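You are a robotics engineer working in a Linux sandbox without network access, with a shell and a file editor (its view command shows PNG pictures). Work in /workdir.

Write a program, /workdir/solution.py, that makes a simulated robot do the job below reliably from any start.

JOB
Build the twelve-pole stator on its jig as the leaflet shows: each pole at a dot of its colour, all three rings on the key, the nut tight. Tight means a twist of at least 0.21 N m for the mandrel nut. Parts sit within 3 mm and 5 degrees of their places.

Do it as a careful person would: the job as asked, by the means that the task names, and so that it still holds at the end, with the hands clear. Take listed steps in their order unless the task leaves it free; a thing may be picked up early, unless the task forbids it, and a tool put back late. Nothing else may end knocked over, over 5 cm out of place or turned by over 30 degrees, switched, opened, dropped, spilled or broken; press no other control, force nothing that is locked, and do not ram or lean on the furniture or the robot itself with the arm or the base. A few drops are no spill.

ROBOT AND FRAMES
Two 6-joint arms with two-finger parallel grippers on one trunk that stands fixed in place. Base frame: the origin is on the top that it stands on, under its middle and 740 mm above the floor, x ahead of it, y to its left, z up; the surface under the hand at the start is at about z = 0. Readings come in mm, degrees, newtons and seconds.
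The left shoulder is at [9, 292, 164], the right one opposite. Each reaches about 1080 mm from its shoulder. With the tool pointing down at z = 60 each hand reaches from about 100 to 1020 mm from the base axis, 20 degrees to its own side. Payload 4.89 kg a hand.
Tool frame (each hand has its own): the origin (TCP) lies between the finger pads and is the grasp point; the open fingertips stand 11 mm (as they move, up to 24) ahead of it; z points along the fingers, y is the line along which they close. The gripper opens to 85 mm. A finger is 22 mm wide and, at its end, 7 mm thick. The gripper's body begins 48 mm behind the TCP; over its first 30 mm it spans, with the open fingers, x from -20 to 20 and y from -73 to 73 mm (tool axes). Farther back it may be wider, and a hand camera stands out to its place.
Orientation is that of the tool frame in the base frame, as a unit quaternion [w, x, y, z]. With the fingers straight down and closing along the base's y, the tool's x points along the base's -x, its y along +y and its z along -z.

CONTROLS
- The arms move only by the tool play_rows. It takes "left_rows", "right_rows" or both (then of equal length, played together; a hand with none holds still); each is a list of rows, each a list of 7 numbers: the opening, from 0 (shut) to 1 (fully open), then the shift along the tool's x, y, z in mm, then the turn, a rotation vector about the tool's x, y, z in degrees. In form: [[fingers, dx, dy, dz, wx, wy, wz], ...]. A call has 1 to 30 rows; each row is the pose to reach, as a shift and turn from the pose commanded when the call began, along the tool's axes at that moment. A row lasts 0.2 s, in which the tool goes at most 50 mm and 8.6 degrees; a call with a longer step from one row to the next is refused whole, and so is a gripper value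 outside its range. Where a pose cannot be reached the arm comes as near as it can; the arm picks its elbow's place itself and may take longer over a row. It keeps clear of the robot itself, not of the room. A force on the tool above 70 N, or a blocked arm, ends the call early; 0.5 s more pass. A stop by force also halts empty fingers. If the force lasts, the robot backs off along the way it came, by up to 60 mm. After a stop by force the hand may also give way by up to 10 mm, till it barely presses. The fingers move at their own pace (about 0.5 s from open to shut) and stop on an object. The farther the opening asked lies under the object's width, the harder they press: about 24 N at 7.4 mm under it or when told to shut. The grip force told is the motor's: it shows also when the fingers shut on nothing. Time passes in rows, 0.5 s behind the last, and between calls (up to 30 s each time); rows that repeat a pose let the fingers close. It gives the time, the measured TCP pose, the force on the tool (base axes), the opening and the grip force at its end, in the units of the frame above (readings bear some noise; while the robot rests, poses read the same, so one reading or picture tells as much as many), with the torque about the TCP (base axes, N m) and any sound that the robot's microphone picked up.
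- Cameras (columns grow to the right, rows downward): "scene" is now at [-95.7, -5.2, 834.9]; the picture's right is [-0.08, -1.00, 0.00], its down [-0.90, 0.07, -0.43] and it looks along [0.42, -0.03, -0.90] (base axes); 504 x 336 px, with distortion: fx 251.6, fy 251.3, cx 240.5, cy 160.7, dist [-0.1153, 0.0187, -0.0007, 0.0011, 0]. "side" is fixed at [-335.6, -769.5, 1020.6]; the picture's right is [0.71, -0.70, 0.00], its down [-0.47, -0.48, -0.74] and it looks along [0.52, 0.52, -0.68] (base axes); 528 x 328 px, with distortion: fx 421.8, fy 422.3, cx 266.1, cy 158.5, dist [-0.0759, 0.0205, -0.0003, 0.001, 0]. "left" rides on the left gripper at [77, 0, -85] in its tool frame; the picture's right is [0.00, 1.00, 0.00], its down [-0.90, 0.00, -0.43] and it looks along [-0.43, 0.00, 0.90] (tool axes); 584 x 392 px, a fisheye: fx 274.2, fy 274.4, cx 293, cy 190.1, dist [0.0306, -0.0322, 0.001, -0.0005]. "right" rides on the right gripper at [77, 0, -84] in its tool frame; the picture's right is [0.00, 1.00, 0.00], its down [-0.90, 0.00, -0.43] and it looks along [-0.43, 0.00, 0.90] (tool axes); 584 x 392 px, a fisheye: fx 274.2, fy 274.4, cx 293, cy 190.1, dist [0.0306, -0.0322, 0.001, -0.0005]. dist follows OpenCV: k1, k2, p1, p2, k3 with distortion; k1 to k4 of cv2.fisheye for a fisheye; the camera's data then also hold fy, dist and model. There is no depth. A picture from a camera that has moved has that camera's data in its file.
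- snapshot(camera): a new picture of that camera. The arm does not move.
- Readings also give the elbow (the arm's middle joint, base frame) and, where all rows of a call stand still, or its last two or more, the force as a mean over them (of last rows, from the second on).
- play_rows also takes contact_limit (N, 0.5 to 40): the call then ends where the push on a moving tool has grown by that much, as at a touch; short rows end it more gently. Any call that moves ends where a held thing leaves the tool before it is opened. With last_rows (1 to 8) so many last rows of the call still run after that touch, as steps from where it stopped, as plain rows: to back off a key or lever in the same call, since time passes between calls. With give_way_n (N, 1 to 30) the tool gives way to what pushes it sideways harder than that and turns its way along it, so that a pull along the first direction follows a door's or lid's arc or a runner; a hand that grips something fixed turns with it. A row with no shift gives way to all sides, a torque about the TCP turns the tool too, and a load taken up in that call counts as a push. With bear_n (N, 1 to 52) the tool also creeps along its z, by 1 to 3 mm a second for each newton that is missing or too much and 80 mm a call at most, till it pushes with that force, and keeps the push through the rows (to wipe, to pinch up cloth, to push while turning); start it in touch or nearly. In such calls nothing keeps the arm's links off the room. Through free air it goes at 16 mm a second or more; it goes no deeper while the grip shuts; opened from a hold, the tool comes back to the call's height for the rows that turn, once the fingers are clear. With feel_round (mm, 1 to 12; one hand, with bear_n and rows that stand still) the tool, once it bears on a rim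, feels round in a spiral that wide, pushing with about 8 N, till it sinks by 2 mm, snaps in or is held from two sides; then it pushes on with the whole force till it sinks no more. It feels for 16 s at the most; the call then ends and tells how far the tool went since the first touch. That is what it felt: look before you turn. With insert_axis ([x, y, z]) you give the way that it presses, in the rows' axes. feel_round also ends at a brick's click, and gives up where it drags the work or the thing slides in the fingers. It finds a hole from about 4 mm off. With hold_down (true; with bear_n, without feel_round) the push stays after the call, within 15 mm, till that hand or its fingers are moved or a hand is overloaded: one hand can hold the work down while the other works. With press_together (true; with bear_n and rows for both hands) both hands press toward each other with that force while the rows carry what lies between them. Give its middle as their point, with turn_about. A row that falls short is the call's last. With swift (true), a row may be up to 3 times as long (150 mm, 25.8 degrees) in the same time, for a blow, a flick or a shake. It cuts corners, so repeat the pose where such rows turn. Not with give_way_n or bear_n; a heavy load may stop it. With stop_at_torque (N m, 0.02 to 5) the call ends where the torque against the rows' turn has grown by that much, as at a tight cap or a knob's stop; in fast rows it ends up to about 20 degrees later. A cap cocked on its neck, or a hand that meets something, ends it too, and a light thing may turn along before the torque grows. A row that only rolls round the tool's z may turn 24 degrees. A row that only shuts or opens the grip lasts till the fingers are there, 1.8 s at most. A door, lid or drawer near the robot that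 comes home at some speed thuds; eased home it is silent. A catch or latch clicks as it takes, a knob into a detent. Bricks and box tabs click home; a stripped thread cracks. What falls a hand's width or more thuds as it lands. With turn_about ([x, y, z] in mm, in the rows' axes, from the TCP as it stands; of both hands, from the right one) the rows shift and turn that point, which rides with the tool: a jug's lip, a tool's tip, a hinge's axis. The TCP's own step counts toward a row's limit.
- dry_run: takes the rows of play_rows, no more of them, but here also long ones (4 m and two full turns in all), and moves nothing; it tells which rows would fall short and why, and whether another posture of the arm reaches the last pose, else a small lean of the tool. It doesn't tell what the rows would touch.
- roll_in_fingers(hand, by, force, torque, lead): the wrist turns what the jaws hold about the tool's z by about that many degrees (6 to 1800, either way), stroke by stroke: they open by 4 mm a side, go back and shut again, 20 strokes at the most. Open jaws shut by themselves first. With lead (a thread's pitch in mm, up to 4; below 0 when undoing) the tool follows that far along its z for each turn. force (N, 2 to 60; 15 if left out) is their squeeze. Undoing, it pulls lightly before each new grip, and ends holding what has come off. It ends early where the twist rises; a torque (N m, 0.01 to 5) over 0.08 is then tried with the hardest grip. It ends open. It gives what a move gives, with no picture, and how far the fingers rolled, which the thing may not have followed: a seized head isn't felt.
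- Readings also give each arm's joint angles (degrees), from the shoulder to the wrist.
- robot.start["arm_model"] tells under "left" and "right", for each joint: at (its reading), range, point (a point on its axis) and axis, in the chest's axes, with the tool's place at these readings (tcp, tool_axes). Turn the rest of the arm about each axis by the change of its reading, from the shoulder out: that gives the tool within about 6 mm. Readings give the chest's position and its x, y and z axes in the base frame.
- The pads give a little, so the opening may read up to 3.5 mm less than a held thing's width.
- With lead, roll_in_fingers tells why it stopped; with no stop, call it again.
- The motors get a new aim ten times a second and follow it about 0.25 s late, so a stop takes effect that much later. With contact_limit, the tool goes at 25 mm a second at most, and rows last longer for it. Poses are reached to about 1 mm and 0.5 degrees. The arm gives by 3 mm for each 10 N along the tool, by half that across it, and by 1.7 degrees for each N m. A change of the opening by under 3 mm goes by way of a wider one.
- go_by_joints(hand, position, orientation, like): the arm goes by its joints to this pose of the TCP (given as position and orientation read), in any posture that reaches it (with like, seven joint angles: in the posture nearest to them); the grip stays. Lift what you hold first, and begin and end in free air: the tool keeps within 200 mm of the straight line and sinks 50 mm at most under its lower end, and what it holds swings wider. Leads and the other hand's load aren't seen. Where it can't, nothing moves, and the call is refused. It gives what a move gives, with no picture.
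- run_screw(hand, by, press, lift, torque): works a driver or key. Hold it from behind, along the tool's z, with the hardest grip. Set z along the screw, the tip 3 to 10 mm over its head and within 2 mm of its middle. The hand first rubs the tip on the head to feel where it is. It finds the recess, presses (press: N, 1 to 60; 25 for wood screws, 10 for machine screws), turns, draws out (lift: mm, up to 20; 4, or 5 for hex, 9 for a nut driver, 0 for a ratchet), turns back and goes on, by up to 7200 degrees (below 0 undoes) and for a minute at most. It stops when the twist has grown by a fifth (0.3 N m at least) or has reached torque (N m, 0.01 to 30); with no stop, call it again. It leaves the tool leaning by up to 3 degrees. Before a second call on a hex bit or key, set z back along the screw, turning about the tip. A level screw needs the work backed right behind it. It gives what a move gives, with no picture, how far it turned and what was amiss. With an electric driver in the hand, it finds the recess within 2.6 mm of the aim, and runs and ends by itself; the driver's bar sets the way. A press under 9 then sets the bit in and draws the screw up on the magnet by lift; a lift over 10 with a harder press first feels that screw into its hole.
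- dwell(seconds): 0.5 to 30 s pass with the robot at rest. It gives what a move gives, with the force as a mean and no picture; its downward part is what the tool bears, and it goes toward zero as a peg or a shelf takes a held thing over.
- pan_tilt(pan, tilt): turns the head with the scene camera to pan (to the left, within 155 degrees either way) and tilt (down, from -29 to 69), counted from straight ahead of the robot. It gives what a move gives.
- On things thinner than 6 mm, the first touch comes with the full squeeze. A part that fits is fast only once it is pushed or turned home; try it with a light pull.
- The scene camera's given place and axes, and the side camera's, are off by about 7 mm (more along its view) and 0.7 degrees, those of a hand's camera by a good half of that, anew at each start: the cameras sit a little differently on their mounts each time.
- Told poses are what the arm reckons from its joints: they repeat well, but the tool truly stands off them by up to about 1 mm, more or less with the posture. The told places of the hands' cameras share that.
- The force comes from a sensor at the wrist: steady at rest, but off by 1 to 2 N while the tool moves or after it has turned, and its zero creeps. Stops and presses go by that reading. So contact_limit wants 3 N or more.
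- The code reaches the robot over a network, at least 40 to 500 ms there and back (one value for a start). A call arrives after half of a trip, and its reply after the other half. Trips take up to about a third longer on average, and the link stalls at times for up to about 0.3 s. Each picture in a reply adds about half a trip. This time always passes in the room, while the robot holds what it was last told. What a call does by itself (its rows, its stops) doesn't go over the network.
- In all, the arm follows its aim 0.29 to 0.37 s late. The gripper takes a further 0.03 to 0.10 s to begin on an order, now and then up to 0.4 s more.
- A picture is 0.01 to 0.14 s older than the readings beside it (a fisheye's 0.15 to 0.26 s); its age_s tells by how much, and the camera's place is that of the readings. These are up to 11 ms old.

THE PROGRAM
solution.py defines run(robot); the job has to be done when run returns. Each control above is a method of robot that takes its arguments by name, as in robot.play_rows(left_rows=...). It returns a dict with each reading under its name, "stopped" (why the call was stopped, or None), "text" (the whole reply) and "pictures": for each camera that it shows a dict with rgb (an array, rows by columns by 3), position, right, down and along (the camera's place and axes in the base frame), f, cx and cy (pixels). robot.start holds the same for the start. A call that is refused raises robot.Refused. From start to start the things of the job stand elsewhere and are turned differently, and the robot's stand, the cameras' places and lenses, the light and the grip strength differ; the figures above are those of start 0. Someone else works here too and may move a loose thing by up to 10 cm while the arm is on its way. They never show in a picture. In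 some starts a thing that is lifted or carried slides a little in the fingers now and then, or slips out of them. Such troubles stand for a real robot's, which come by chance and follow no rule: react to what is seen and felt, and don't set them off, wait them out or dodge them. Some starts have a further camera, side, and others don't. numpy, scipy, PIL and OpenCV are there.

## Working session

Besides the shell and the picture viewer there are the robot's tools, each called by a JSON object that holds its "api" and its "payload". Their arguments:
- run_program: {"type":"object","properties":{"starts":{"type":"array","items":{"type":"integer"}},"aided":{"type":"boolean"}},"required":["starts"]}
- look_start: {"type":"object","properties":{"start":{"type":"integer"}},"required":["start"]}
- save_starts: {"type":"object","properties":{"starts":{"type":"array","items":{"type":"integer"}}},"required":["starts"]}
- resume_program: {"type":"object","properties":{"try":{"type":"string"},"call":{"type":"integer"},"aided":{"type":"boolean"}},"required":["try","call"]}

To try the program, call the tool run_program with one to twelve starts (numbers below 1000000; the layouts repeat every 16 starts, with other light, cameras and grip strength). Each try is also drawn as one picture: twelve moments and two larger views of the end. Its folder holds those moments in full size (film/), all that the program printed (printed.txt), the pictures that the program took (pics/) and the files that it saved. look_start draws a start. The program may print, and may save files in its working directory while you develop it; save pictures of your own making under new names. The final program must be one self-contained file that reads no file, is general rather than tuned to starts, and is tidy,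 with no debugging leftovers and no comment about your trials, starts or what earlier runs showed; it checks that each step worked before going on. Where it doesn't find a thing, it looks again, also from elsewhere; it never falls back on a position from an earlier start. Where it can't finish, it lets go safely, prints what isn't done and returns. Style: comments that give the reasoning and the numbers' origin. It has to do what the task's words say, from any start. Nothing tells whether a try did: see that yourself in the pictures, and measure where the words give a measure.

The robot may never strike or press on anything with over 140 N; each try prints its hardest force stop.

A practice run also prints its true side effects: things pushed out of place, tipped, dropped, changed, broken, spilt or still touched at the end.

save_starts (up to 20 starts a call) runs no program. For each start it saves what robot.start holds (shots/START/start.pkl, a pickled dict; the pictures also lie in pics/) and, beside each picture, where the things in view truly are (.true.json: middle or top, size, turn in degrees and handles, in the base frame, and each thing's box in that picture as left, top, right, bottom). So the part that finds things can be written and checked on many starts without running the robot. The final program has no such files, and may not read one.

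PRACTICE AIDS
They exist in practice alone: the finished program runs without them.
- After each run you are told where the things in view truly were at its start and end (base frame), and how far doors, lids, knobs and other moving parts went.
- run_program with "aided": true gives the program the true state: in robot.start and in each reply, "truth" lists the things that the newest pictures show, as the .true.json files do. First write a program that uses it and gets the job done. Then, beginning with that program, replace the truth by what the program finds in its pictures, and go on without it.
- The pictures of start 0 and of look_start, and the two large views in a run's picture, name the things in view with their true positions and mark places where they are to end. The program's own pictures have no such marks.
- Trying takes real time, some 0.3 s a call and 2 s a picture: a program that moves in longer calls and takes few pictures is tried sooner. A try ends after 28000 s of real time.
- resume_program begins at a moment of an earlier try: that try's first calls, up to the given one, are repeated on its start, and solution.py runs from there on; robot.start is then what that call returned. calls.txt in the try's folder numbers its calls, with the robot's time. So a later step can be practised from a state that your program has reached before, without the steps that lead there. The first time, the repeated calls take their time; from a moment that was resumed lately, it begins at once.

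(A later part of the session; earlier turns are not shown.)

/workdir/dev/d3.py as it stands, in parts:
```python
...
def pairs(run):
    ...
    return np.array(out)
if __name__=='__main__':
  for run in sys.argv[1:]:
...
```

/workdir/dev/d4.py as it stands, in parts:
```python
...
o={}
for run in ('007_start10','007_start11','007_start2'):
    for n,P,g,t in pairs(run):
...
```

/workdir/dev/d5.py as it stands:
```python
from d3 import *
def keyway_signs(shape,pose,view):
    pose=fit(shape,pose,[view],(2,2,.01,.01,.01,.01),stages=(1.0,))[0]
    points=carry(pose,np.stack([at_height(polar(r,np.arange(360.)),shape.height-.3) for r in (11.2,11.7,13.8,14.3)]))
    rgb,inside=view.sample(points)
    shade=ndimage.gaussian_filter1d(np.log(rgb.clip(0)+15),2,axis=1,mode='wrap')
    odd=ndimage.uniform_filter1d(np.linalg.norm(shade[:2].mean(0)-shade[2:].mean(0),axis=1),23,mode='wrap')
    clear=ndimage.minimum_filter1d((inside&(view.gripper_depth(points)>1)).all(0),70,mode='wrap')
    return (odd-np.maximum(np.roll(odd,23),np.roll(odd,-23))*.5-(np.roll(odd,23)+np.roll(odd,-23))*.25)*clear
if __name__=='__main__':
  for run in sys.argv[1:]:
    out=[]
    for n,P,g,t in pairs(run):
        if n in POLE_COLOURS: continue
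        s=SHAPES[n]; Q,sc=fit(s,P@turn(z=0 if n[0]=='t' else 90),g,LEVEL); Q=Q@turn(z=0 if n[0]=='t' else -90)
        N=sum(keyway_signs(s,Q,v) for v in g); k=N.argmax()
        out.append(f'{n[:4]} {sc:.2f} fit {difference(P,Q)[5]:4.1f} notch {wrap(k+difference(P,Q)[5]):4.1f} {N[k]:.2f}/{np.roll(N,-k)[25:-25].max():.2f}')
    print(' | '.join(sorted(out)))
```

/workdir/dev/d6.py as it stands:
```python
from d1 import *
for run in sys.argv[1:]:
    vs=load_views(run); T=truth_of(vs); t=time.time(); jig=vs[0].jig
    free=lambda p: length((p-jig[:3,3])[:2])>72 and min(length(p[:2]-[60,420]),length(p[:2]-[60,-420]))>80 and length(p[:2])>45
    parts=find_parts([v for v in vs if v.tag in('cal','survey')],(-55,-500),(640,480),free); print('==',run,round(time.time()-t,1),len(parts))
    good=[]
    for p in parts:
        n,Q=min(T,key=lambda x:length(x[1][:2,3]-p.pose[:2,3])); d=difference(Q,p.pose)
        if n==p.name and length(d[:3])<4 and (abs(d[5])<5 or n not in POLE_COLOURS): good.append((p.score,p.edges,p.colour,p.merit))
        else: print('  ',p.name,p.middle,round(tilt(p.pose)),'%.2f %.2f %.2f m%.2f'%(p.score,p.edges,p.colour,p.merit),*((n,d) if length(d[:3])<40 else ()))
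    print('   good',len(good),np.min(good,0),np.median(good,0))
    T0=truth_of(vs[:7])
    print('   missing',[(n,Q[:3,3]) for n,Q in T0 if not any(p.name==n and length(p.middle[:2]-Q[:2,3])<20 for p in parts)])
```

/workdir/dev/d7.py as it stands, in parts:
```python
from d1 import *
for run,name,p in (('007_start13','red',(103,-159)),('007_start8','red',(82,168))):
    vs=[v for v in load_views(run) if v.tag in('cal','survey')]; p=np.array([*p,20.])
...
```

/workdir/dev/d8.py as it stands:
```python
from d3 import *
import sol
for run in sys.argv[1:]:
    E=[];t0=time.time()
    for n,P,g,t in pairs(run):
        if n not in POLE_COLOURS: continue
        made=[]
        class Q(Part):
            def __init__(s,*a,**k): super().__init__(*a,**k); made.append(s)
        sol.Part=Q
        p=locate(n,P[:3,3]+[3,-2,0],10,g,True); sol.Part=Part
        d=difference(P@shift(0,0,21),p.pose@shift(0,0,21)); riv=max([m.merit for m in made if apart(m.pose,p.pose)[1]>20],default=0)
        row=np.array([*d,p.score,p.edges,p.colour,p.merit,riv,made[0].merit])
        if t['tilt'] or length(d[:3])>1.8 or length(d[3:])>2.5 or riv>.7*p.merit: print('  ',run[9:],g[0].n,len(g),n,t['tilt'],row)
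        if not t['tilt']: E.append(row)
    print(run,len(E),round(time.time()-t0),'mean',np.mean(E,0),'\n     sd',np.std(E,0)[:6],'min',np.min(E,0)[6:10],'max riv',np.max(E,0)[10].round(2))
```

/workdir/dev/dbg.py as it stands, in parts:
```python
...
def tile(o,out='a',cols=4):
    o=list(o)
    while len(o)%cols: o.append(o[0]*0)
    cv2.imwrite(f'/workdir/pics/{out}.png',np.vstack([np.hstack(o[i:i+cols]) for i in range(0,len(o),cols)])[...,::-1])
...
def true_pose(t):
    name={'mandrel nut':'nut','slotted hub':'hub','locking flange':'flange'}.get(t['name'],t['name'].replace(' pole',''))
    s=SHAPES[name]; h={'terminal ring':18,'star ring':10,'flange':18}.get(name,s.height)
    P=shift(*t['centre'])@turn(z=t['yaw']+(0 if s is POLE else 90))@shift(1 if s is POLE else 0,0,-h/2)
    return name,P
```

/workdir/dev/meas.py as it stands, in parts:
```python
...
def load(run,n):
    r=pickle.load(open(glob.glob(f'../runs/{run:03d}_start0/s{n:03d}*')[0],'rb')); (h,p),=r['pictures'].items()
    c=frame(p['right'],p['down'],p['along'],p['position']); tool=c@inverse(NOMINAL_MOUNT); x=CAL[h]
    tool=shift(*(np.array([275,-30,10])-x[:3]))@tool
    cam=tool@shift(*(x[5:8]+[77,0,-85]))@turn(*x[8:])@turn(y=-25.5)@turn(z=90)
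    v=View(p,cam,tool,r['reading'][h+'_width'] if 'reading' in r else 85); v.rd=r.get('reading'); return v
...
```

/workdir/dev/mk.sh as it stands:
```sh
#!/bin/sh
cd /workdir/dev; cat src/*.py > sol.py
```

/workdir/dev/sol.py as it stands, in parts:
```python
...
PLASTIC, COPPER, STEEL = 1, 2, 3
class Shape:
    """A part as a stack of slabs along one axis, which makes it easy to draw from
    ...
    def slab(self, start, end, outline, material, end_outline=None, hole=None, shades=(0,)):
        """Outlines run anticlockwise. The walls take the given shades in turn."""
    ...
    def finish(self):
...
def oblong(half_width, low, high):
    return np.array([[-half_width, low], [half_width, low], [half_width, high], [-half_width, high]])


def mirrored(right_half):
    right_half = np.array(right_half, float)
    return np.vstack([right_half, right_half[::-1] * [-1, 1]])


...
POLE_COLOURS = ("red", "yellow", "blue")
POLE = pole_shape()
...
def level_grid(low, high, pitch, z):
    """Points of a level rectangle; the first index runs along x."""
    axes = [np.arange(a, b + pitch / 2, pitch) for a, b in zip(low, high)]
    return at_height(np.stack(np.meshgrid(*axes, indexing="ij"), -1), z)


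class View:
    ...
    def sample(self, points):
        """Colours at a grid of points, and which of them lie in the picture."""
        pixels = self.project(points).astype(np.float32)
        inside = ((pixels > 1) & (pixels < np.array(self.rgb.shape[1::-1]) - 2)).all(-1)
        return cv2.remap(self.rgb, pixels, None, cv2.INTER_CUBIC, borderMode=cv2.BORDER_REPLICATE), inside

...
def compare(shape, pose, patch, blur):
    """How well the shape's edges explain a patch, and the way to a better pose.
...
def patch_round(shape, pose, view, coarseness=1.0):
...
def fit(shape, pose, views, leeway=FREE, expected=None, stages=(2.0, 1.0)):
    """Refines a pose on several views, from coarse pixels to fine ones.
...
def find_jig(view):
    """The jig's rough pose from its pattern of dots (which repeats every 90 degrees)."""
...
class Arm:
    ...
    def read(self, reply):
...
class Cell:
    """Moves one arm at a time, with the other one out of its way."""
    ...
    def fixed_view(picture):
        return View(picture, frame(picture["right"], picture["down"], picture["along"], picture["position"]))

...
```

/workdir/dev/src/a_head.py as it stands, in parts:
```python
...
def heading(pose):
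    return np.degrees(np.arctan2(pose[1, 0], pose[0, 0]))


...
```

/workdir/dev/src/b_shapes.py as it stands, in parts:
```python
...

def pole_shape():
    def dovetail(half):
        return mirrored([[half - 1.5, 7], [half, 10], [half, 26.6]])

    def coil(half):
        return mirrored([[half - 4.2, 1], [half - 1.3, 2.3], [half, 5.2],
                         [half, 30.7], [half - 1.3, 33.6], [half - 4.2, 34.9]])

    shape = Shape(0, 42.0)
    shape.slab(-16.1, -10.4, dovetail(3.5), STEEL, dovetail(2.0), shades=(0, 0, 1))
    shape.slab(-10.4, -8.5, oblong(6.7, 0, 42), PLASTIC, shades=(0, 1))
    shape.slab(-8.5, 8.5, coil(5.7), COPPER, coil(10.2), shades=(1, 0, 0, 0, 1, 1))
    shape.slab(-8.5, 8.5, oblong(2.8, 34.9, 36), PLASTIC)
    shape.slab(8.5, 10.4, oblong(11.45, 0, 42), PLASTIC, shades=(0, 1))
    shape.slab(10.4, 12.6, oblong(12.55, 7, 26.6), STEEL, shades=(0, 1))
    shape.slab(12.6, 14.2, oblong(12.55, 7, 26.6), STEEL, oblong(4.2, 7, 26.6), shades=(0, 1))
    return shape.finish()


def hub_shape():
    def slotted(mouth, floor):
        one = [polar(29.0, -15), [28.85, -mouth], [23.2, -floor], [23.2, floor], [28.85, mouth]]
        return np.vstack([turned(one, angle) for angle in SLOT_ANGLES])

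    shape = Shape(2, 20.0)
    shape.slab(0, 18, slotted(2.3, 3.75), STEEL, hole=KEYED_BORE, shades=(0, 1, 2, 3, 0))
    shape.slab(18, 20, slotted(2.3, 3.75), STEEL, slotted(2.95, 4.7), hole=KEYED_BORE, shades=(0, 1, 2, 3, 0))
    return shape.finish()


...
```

View /workdir/pics/a.png

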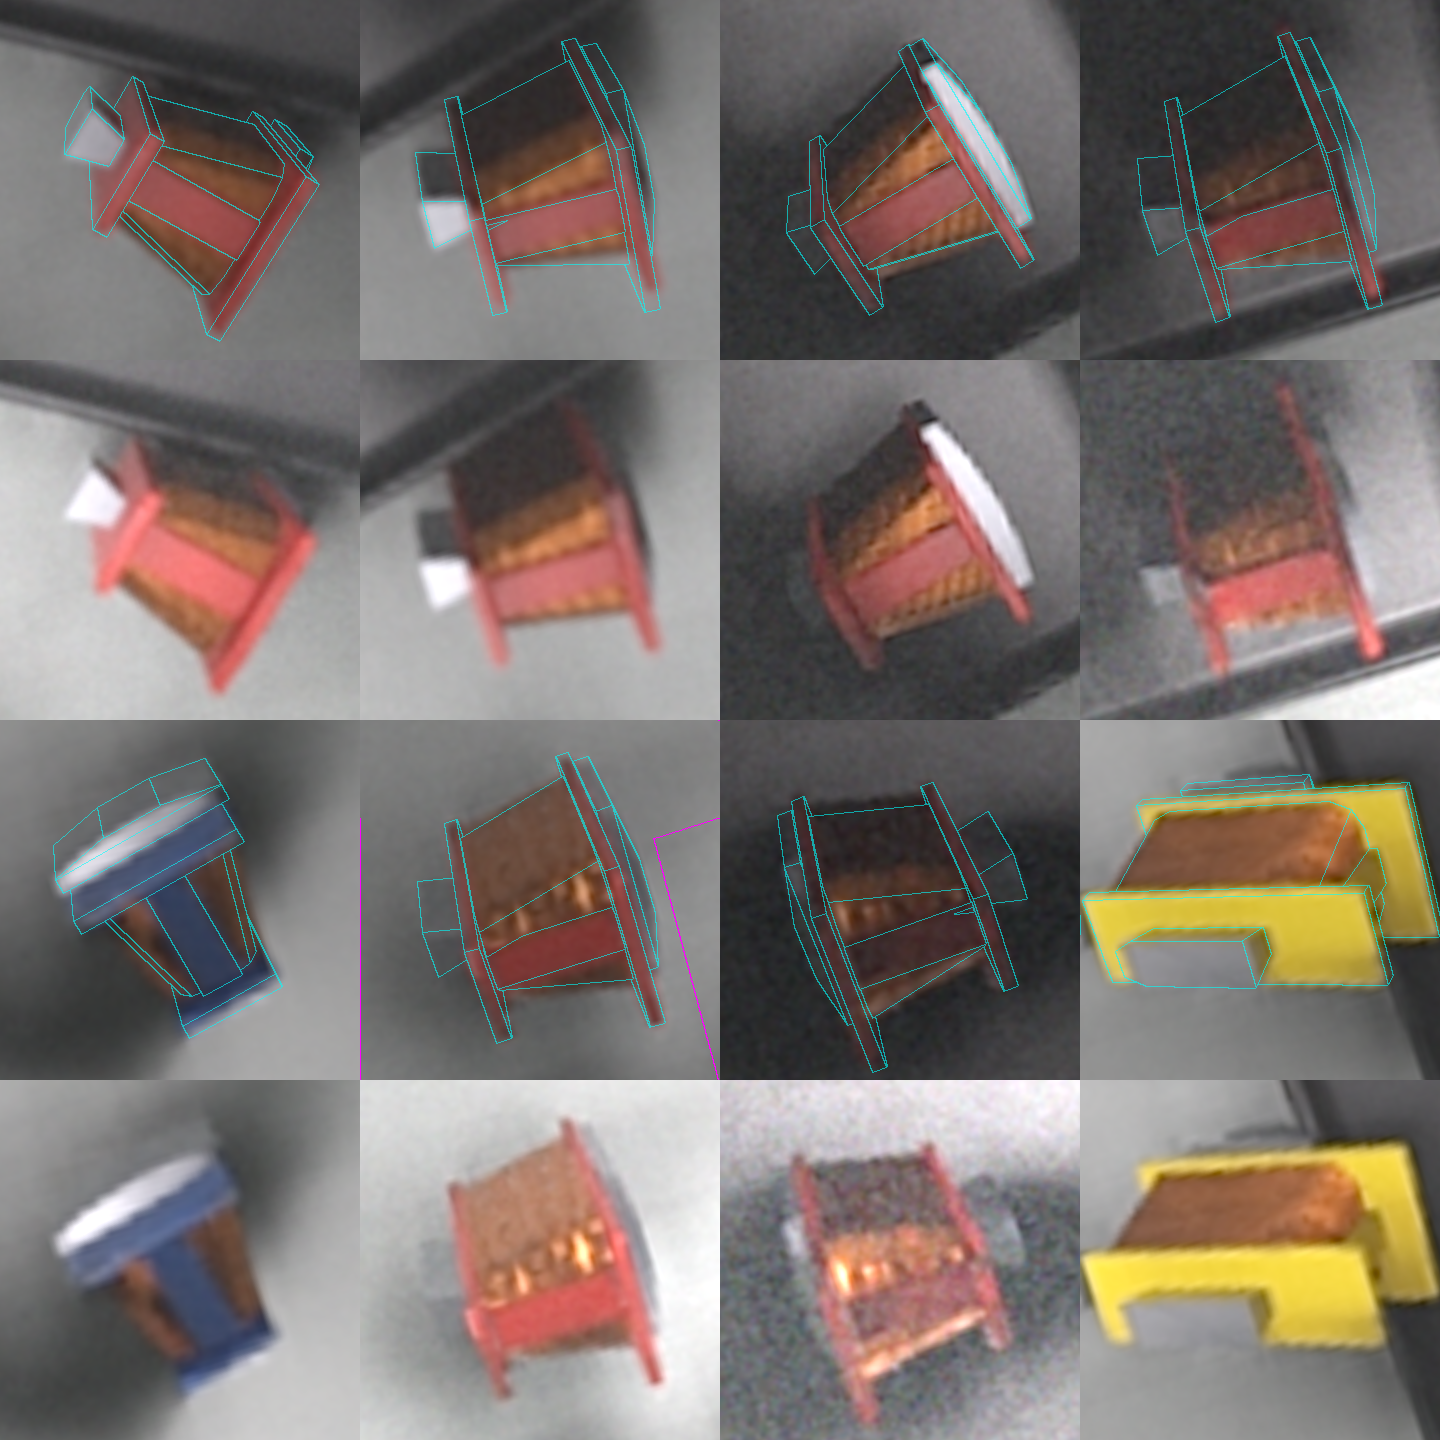

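```bash
cd /workdir/dev; cat > opt_pole.py <<'E'
from d3 import *
from multiprocessing import Pool
P0=dict(H=42,wi=6.7,wo=11.45,xo=10.4,xi=8.5,ci=5.7,co=10.2,ct=34.9,cb=1,ri=4.2,ro=4.2,sw=2.8,st=36,s0=7,s1=26.6,sh=12.55,sx=14.2,sx0=12.6,dx=16.1,d0=3.5,d1=2.0)
def make(p):
    g=type('g',(),p)
    def dovetail(half): return mirrored([[half - 1.5, g.s0], [half, g.s0+3], [half, g.s1]])
    def coil(half,r):
        return mirrored([[half - r, g.cb], [half - .3*r, g.cb+.3*r], [half, g.cb+r],[half, g.ct-r], [half - .3*r, g.ct-.3*r], [half - r, g.ct]])
    shape = Shape(0, 42.0)
    shape.slab(-g.dx, -g.xo, dovetail(g.d0), STEEL, dovetail(g.d1), shades=(0, 0, 1))
    shape.slab(-g.xo, -g.xi, oblong(g.wi, 0, g.H), PLASTIC, shades=(0, 1))
    shape.slab(-g.xi, g.xi, coil(g.ci,g.ri), COPPER, coil(g.co,g.ro))
    shape.slab(-g.xi, g.xi, oblong(g.sw, min(g.ct,g.st-.1), g.st), PLASTIC,shades=(0,1))
    shape.slab(g.xi, g.xo, oblong(g.wo, 0, g.H), PLASTIC, shades=(0, 1))
    shape.slab(g.xo, g.sx0, oblong(g.sh, g.s0, g.s1), STEEL, shades=(0, 1))
    shape.slab(g.sx0, g.sx, oblong(g.sh, g.s0, g.s1), STEEL, oblong(4.2, g.s0, g.s1), shades=(0, 1))
    return shape.finish()
D=[]
for run in ('007_start0','007_start2','007_start4','007_start10','007_start13','007_start8','007_start11'):
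    for n,P,g,t in pairs(run):
        if n in POLE_COLOURS and not t['tilt'] and len(g)==2: D.append((P,g))
L=(20,20,.2,.01,.01,20)
def job(a):
    p,i,Q=a; s=make(p); P,g=D[i]; Q=fit(s,Q,g,L,P,stages=(1.0,))[0]
    ps=[patch_round(POLE,Q,v) for v in g]
    f=lambda q: sum(compare(make(q),Q,x,1.0)[0].sum() for x in ps)
    return Q,f(p),[[f({**p,k:p[k]+d}) for d in(-.4,.4)] for k in p]
if __name__=='__main__':
    p=dict(P0); Qs=[d[0] for d in D]
    with Pool(2) as pool:
        for it in range(5):
            r=pool.map(job,[(p,i,Qs[i]) for i in range(len(D))]); Qs=[x[0] for x in r]; f0=np.mean([x[1] for x in r]); F=np.mean([x[2] for x in r],0)-f0
            for k,(a,b) in zip(list(p),F): p[k]+=float(np.clip(.8*.4*(b-a)/2/max(-(a+b),.1),-.5,.5))
            print(round(f0,2),{k:round(v,2) for k,v in p.items()},flush=True)
E
export OMP_NUM_THREADS=1; time python3 opt_pole.py
```

```text
88.13 {'H': 41.5, 'wi': 6.83, 'wo': 11.24, 'xo': 10.33, 'xi': 8.48, 'ci': 6.2, 'co': 10.7, 'ct': 34.97, 'cb': 0.5, 'ri': 3.7, 'ro': 3.7, 'sw': 2.91, 'st': 36.4, 's0': 6.92, 's1': 27.03, 'sh': 12.58, 'sx': 14.06, 'sx0': 12.63, 'dx': 16.15, 'd0': 3.59, 'd1': 2.03}
97.81 {'H': 41.36, 'wi': 6.87, 'wo': 11.26, 'xo': 10.32, 'xi': 8.46, 'ci': 6.7, 'co': 10.77, 'ct': 35.01, 'cb': 0.0, 'ri': 3.2, 'ro': 3.55, 'sw': 2.93, 'st': 36.43, 's0': 7.05, 's1': 27.27, 'sh': 12.56, 'sx': 13.97, 'sx0': 12.58, 'dx': 16.19, 'd0': 3.61, 'd1': 1.99}
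99.72 {'H': 41.35, 'wi': 6.89, 'wo': 11.3, 'xo': 10.32, 'xi': 8.44, 'ci': 6.61, 'co': 10.53, 'ct': 34.51, 'cb': 0.35, 'ri': 3.49, 'ro': 4.05, 'sw': 2.93, 'st': 36.48, 's0': 7.27, 's1': 27.44, 'sh': 12.56, 'sx': 13.91, 'sx0': 12.53, 'dx': 16.21, 'd0': 3.62, 'd1': 1.97}
99.93 {'H': 41.3, 'wi': 6.9, 'wo': 11.29, 'xo': 10.32, 'xi': 8.44, 'ci': 7.11, 'co': 10.8, 'ct': 34.96, 'cb': -0.12, 'ri': 2.99, 'ro': 3.55, 'sw': 2.92, 'st': 36.48, 's0': 7.29, 's1': 27.48, 'sh': 12.57, 'sx': 13.88, 'sx0': 12.51, 'dx': 16.21, 'd0': 3.64, 'd1': 1.99}
98.62 {'H': 41.35, 'wi': 6.89, 'wo': 11.32, 'xo': 10.32, 'xi': 8.43, 'ci': 6.61, 'co': 10.3, 'ct': 34.46, 'cb': 0.38, 'ri': 3.49, 'ro': 4.05, 'sw': 2.92, 'st': 36.53, 's0': 7.43, 's1': 27.55, 'sh': 12.58, 'sx': 13.86, 'sx0': 12.49, 'dx': 16.23, 'd0': 3.64, 'd1': 1.96}
real	3m11.021s
user	5m58.515s
sys	0m1.158s
```

```bash
cd /workdir/dev; python3 - <<'E'
p='src/b_shapes.py'; s=open(p).read()
a=s.index("def pole_shape"); b=s.index("def hub_shape")
s=s[:a]+'''def pole_shape():
    def dovetail(half):
        return mirrored([[half - 1.5, 7.5], [half, 10.5], [half, 27.5]])

    def coil(half):
        return mirrored([[half - 3.5, 0.2], [half - 1.1, 1.3], [half, 3.7],
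                         [half, 31.2], [half - 1.1, 33.6], [half - 3.5, 34.7]])

    shape = Shape(0, 41.4)
    shape.slab(-16.2, -10.3, dovetail(3.65), STEEL, dovetail(2.0), shades=(0, 0, 1))
    shape.slab(-10.3, -8.45, oblong(6.9, 0, 41.4), PLASTIC, shades=(0, 1))
    shape.slab(-8.45, 8.45, coil(6.85), COPPER, coil(10.6))
    shape.slab(-8.45, 8.45, oblong(2.9, 34.7, 36.5), PLASTIC, shades=(0, 1))
    shape.slab(8.45, 10.3, oblong(11.3, 0, 41.4), PLASTIC, shades=(0, 1))
    shape.slab(10.3, 12.5, oblong(12.55, 7.5, 27.5), STEEL, shades=(0, 1))
    shape.slab(12.5, 13.85, oblong(12.55, 7.5, 27.5), STEEL, oblong(4.2, 7.5, 27.5), shades=(0, 1))
    return shape.finish()


'''+s[b:]
open(p,'w').write(s)
E
sh mk.sh; sed -i 's/shift(1 if s is POLE/shift(1.18 if s is POLE/' dbg.py; sed -i "s/if t\['tilt'\] or length(d\[:3\])>1.8 or length(d\[3:\])>2.5 or riv>.7\*p.merit/if t['tilt'] or length(d[:3])>2.5 or length(d[3:])>3 or riv>.8*p.merit/" d8.py
export OMP_NUM_THREADS=1; python3 d8.py 007_start0 007_start2 007_start4 007_start10 & python3 d8.py 007_start13 007_start8 007_start11 > /tmp/o2; wait; cat /tmp/o2
```

```text
   0 15 2 yellow 56 [-0.57 -0.37 -1.25 -0.35 56.97 -0.41  2.14  0.76  1.02  1.18  0.72  0.02]
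007_start0 11 35 mean [-0.06  0.23 -0.45  0.39  0.27  0.04  1.66  0.65  0.9   0.87  0.32  0.87] 
     sd [0.31 0.26 0.37 0.38 0.36 0.44] min [1.1  0.49 0.76 0.43] max riv 0.62
007_start2 12 35 mean [ 0.14  0.07 -0.42 -0.01  0.21 -0.16  1.62  0.66  0.88  0.86  0.37  0.86] 
     sd [0.52 1.12 0.58 0.55 0.47 0.49] min [1.35 0.54 0.72 0.62] max riv 0.54
   4 13 1 blue 0 [-3.27  0.9  -5.49  3.07  7.75  0.42  1.8   0.66  0.89  0.95  0.28  0.95]
   4 47 2 blue 5 [-0.68 -0.31 -0.73 -0.88 -5.15 -0.18  1.22  0.7   0.87  0.68  0.26  0.68]
007_start4 11 34 mean [-0.37  0.06 -0.77  0.16  0.83  0.06  1.72  0.66  0.93  0.91  0.38  0.91] 
     sd [0.98 0.57 1.54 1.   2.21 0.36] min [1.3  0.62 0.86 0.65] max riv 0.59
007_start10 11 34 mean [-0.38  0.02 -0.22 -0.1   0.43 -0.23  1.57  0.66  0.94  0.85  0.29  0.85] 
     sd [0.38 0.25 0.56 0.2  0.27 0.34] min [1.1  0.53 0.88 0.47] max riv 0.49
007_start13 12 38 mean [ 0.05 -0.2  -0.41 -0.15  0.2  -0.07  1.66  0.66  0.88  0.87  0.34  0.87] 
     sd [0.56 0.48 0.47 0.42 0.41 0.43] min [1.03 0.58 0.69 0.49] max riv 0.65
007_start8 12 37 mean [-0.08 -0.06 -0.64 -0.09  0.21  0.06  1.56  0.67  0.91  0.83  0.39  0.83] 
     sd [0.4  0.31 0.47 0.52 0.45 0.42] min [1.24 0.54 0.72 0.61] max riv 0.57
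007_start11 12 39 mean [-0.04 -0.03  0.02  0.08  0.12 -0.06  1.65  0.65  0.86  0.83  0.37  0.83] 
     sd [0.39 0.32 0.56 0.38 0.34 0.48] min [1.04 0.55 0.65 0.46] max riv 0.71
```

```bash
cd /workdir/dev
python3 - <<'E'
from dbg import *
o=[]
for s in range(16):
    st=pickle.load(open(f'../shots/{s}/start.pkl','rb')); v=Cell.fixed_view(st['pictures']['scene']); j=find_jig(v); print(s,j[:2,3],round(heading(j)),end='; ')
    if s in(0,2,8,13):
        im=v.sample(level_grid((-200,-800),(900,800),2.5,0))[0][::-1,::-1].clip(0,255).astype(np.uint8).copy()
        f=lambda x,y:(int((800-y)/2.5),int((900-x)/2.5))
        cv2.rectangle(im,f(j[0,3]-333,j[1,3]-450),f(j[0,3]+535,j[1,3]+615),(255,0,0),1); o.append(im)
tile(o,'a',2)
E
```

```text
0 [280. -34.] 0; 1 [268. -38.] 0; 2 [222. -32.] 0; 3 [282. -30.] 0; Traceback (most recent call last):
  File "<stdin>", line 4, in <module>
TypeError: 'NoneType' object is not subscriptable
```

View /workdir/pics/a.png

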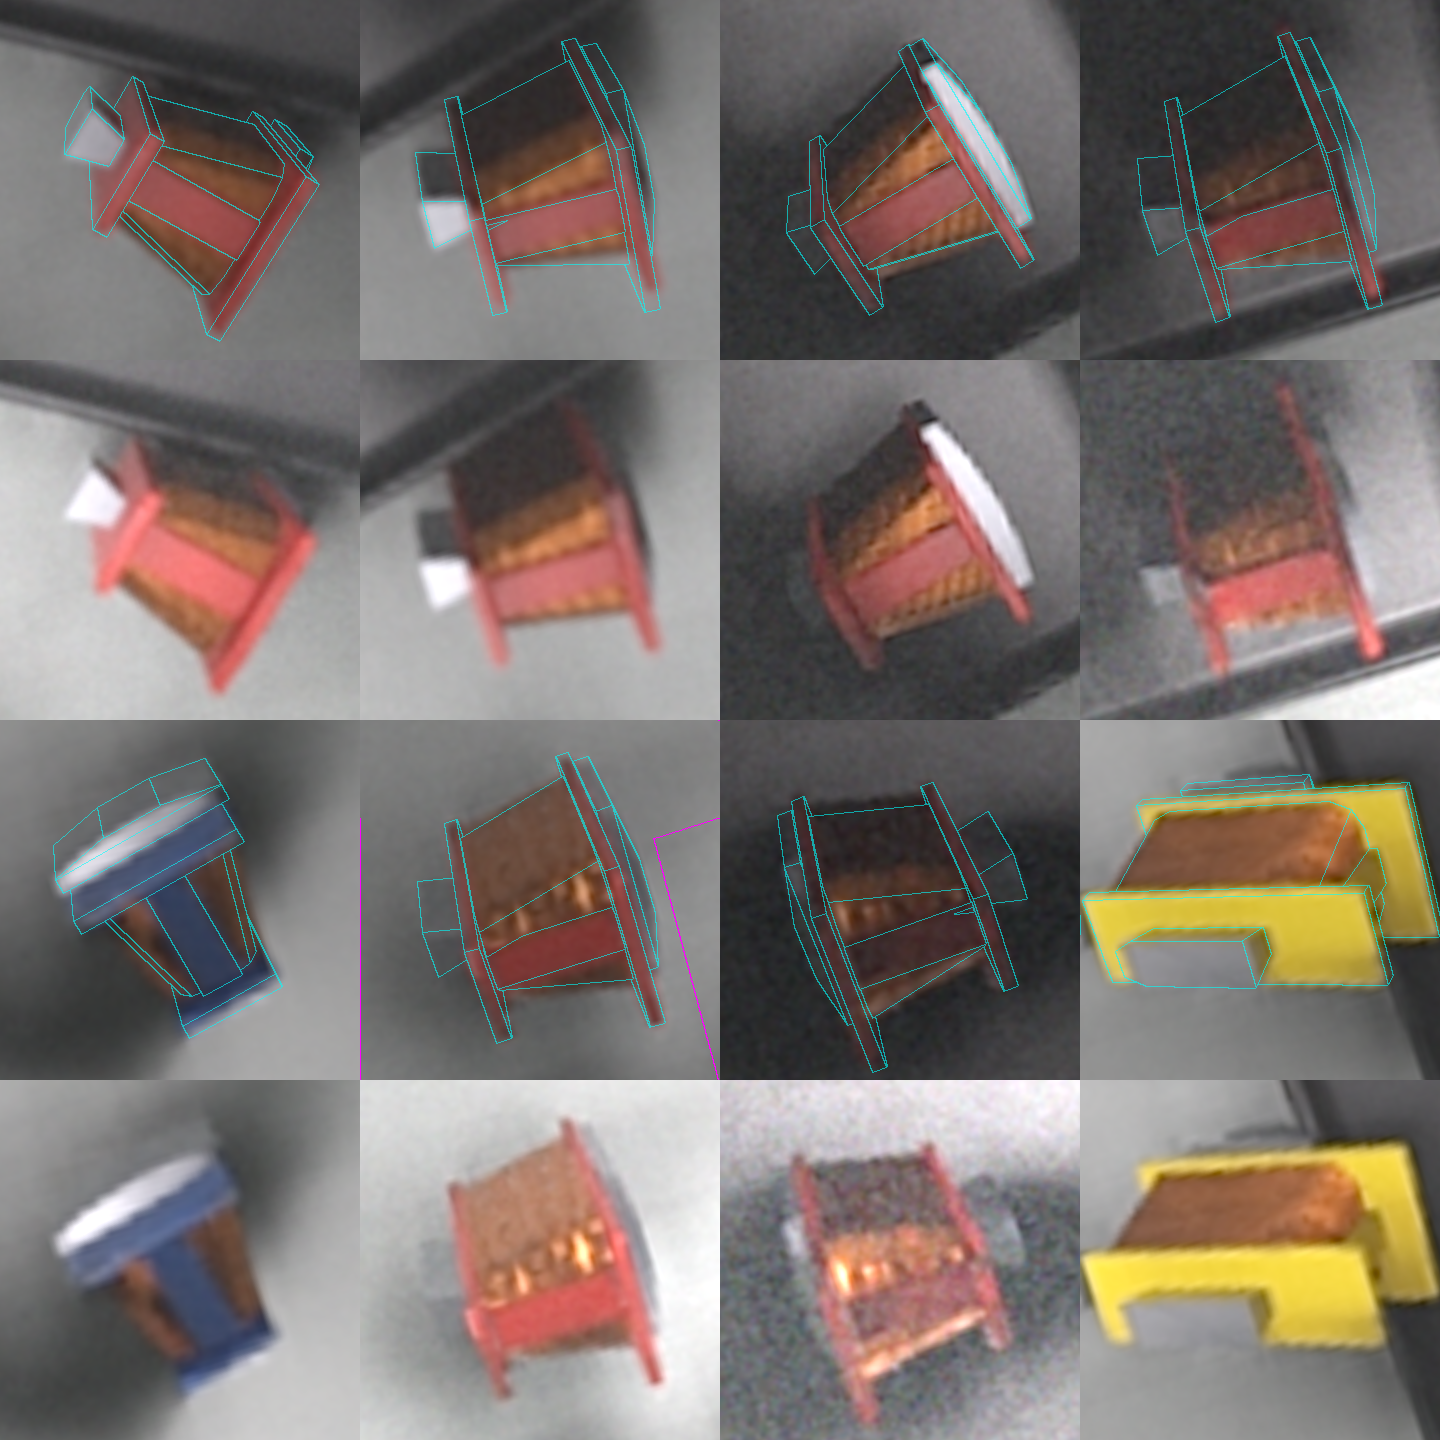

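```bash
cd /workdir/dev; rm ../pics/a.png; python3 - <<'E'
from dbg import *
o=[]
for s in range(16):
    st=pickle.load(open(f'../shots/{s}/start.pkl','rb')); v=Cell.fixed_view(st['pictures']['scene']); j=find_jig(v); print(s,None if j is None else j[:2,3],end='; ')
    if s in(0,2,8):
        im=v.sample(level_grid((-200,-800),(900,800),3,0))[0][::-1,::-1].clip(0,255).astype(np.uint8).copy()
        f=lambda x,y:(int((800-y)/3),int((900-x)/3))
        cv2.rectangle(im,f(j[0,3]-333,j[1,3]-450),f(j[0,3]+535,j[1,3]+615),(255,0,0),1); o.append(im)
tile(o,'a',3)
E
```

```text
0 [280. -34.]; 1 [268. -38.]; 2 [222. -32.]; 3 [282. -30.]; 4 None; 5 [268. -22.]; 6 [280. -28.]; 7 [276. -14.]; 8 [272.  24.]; 9 [270. -34.]; 10 [278.  18.]; 11 [262. -26.]; 12 [270. -36.]; 13 [224. -28.]; 14 [296. -26.]; 15 [272.  22.]; 
```

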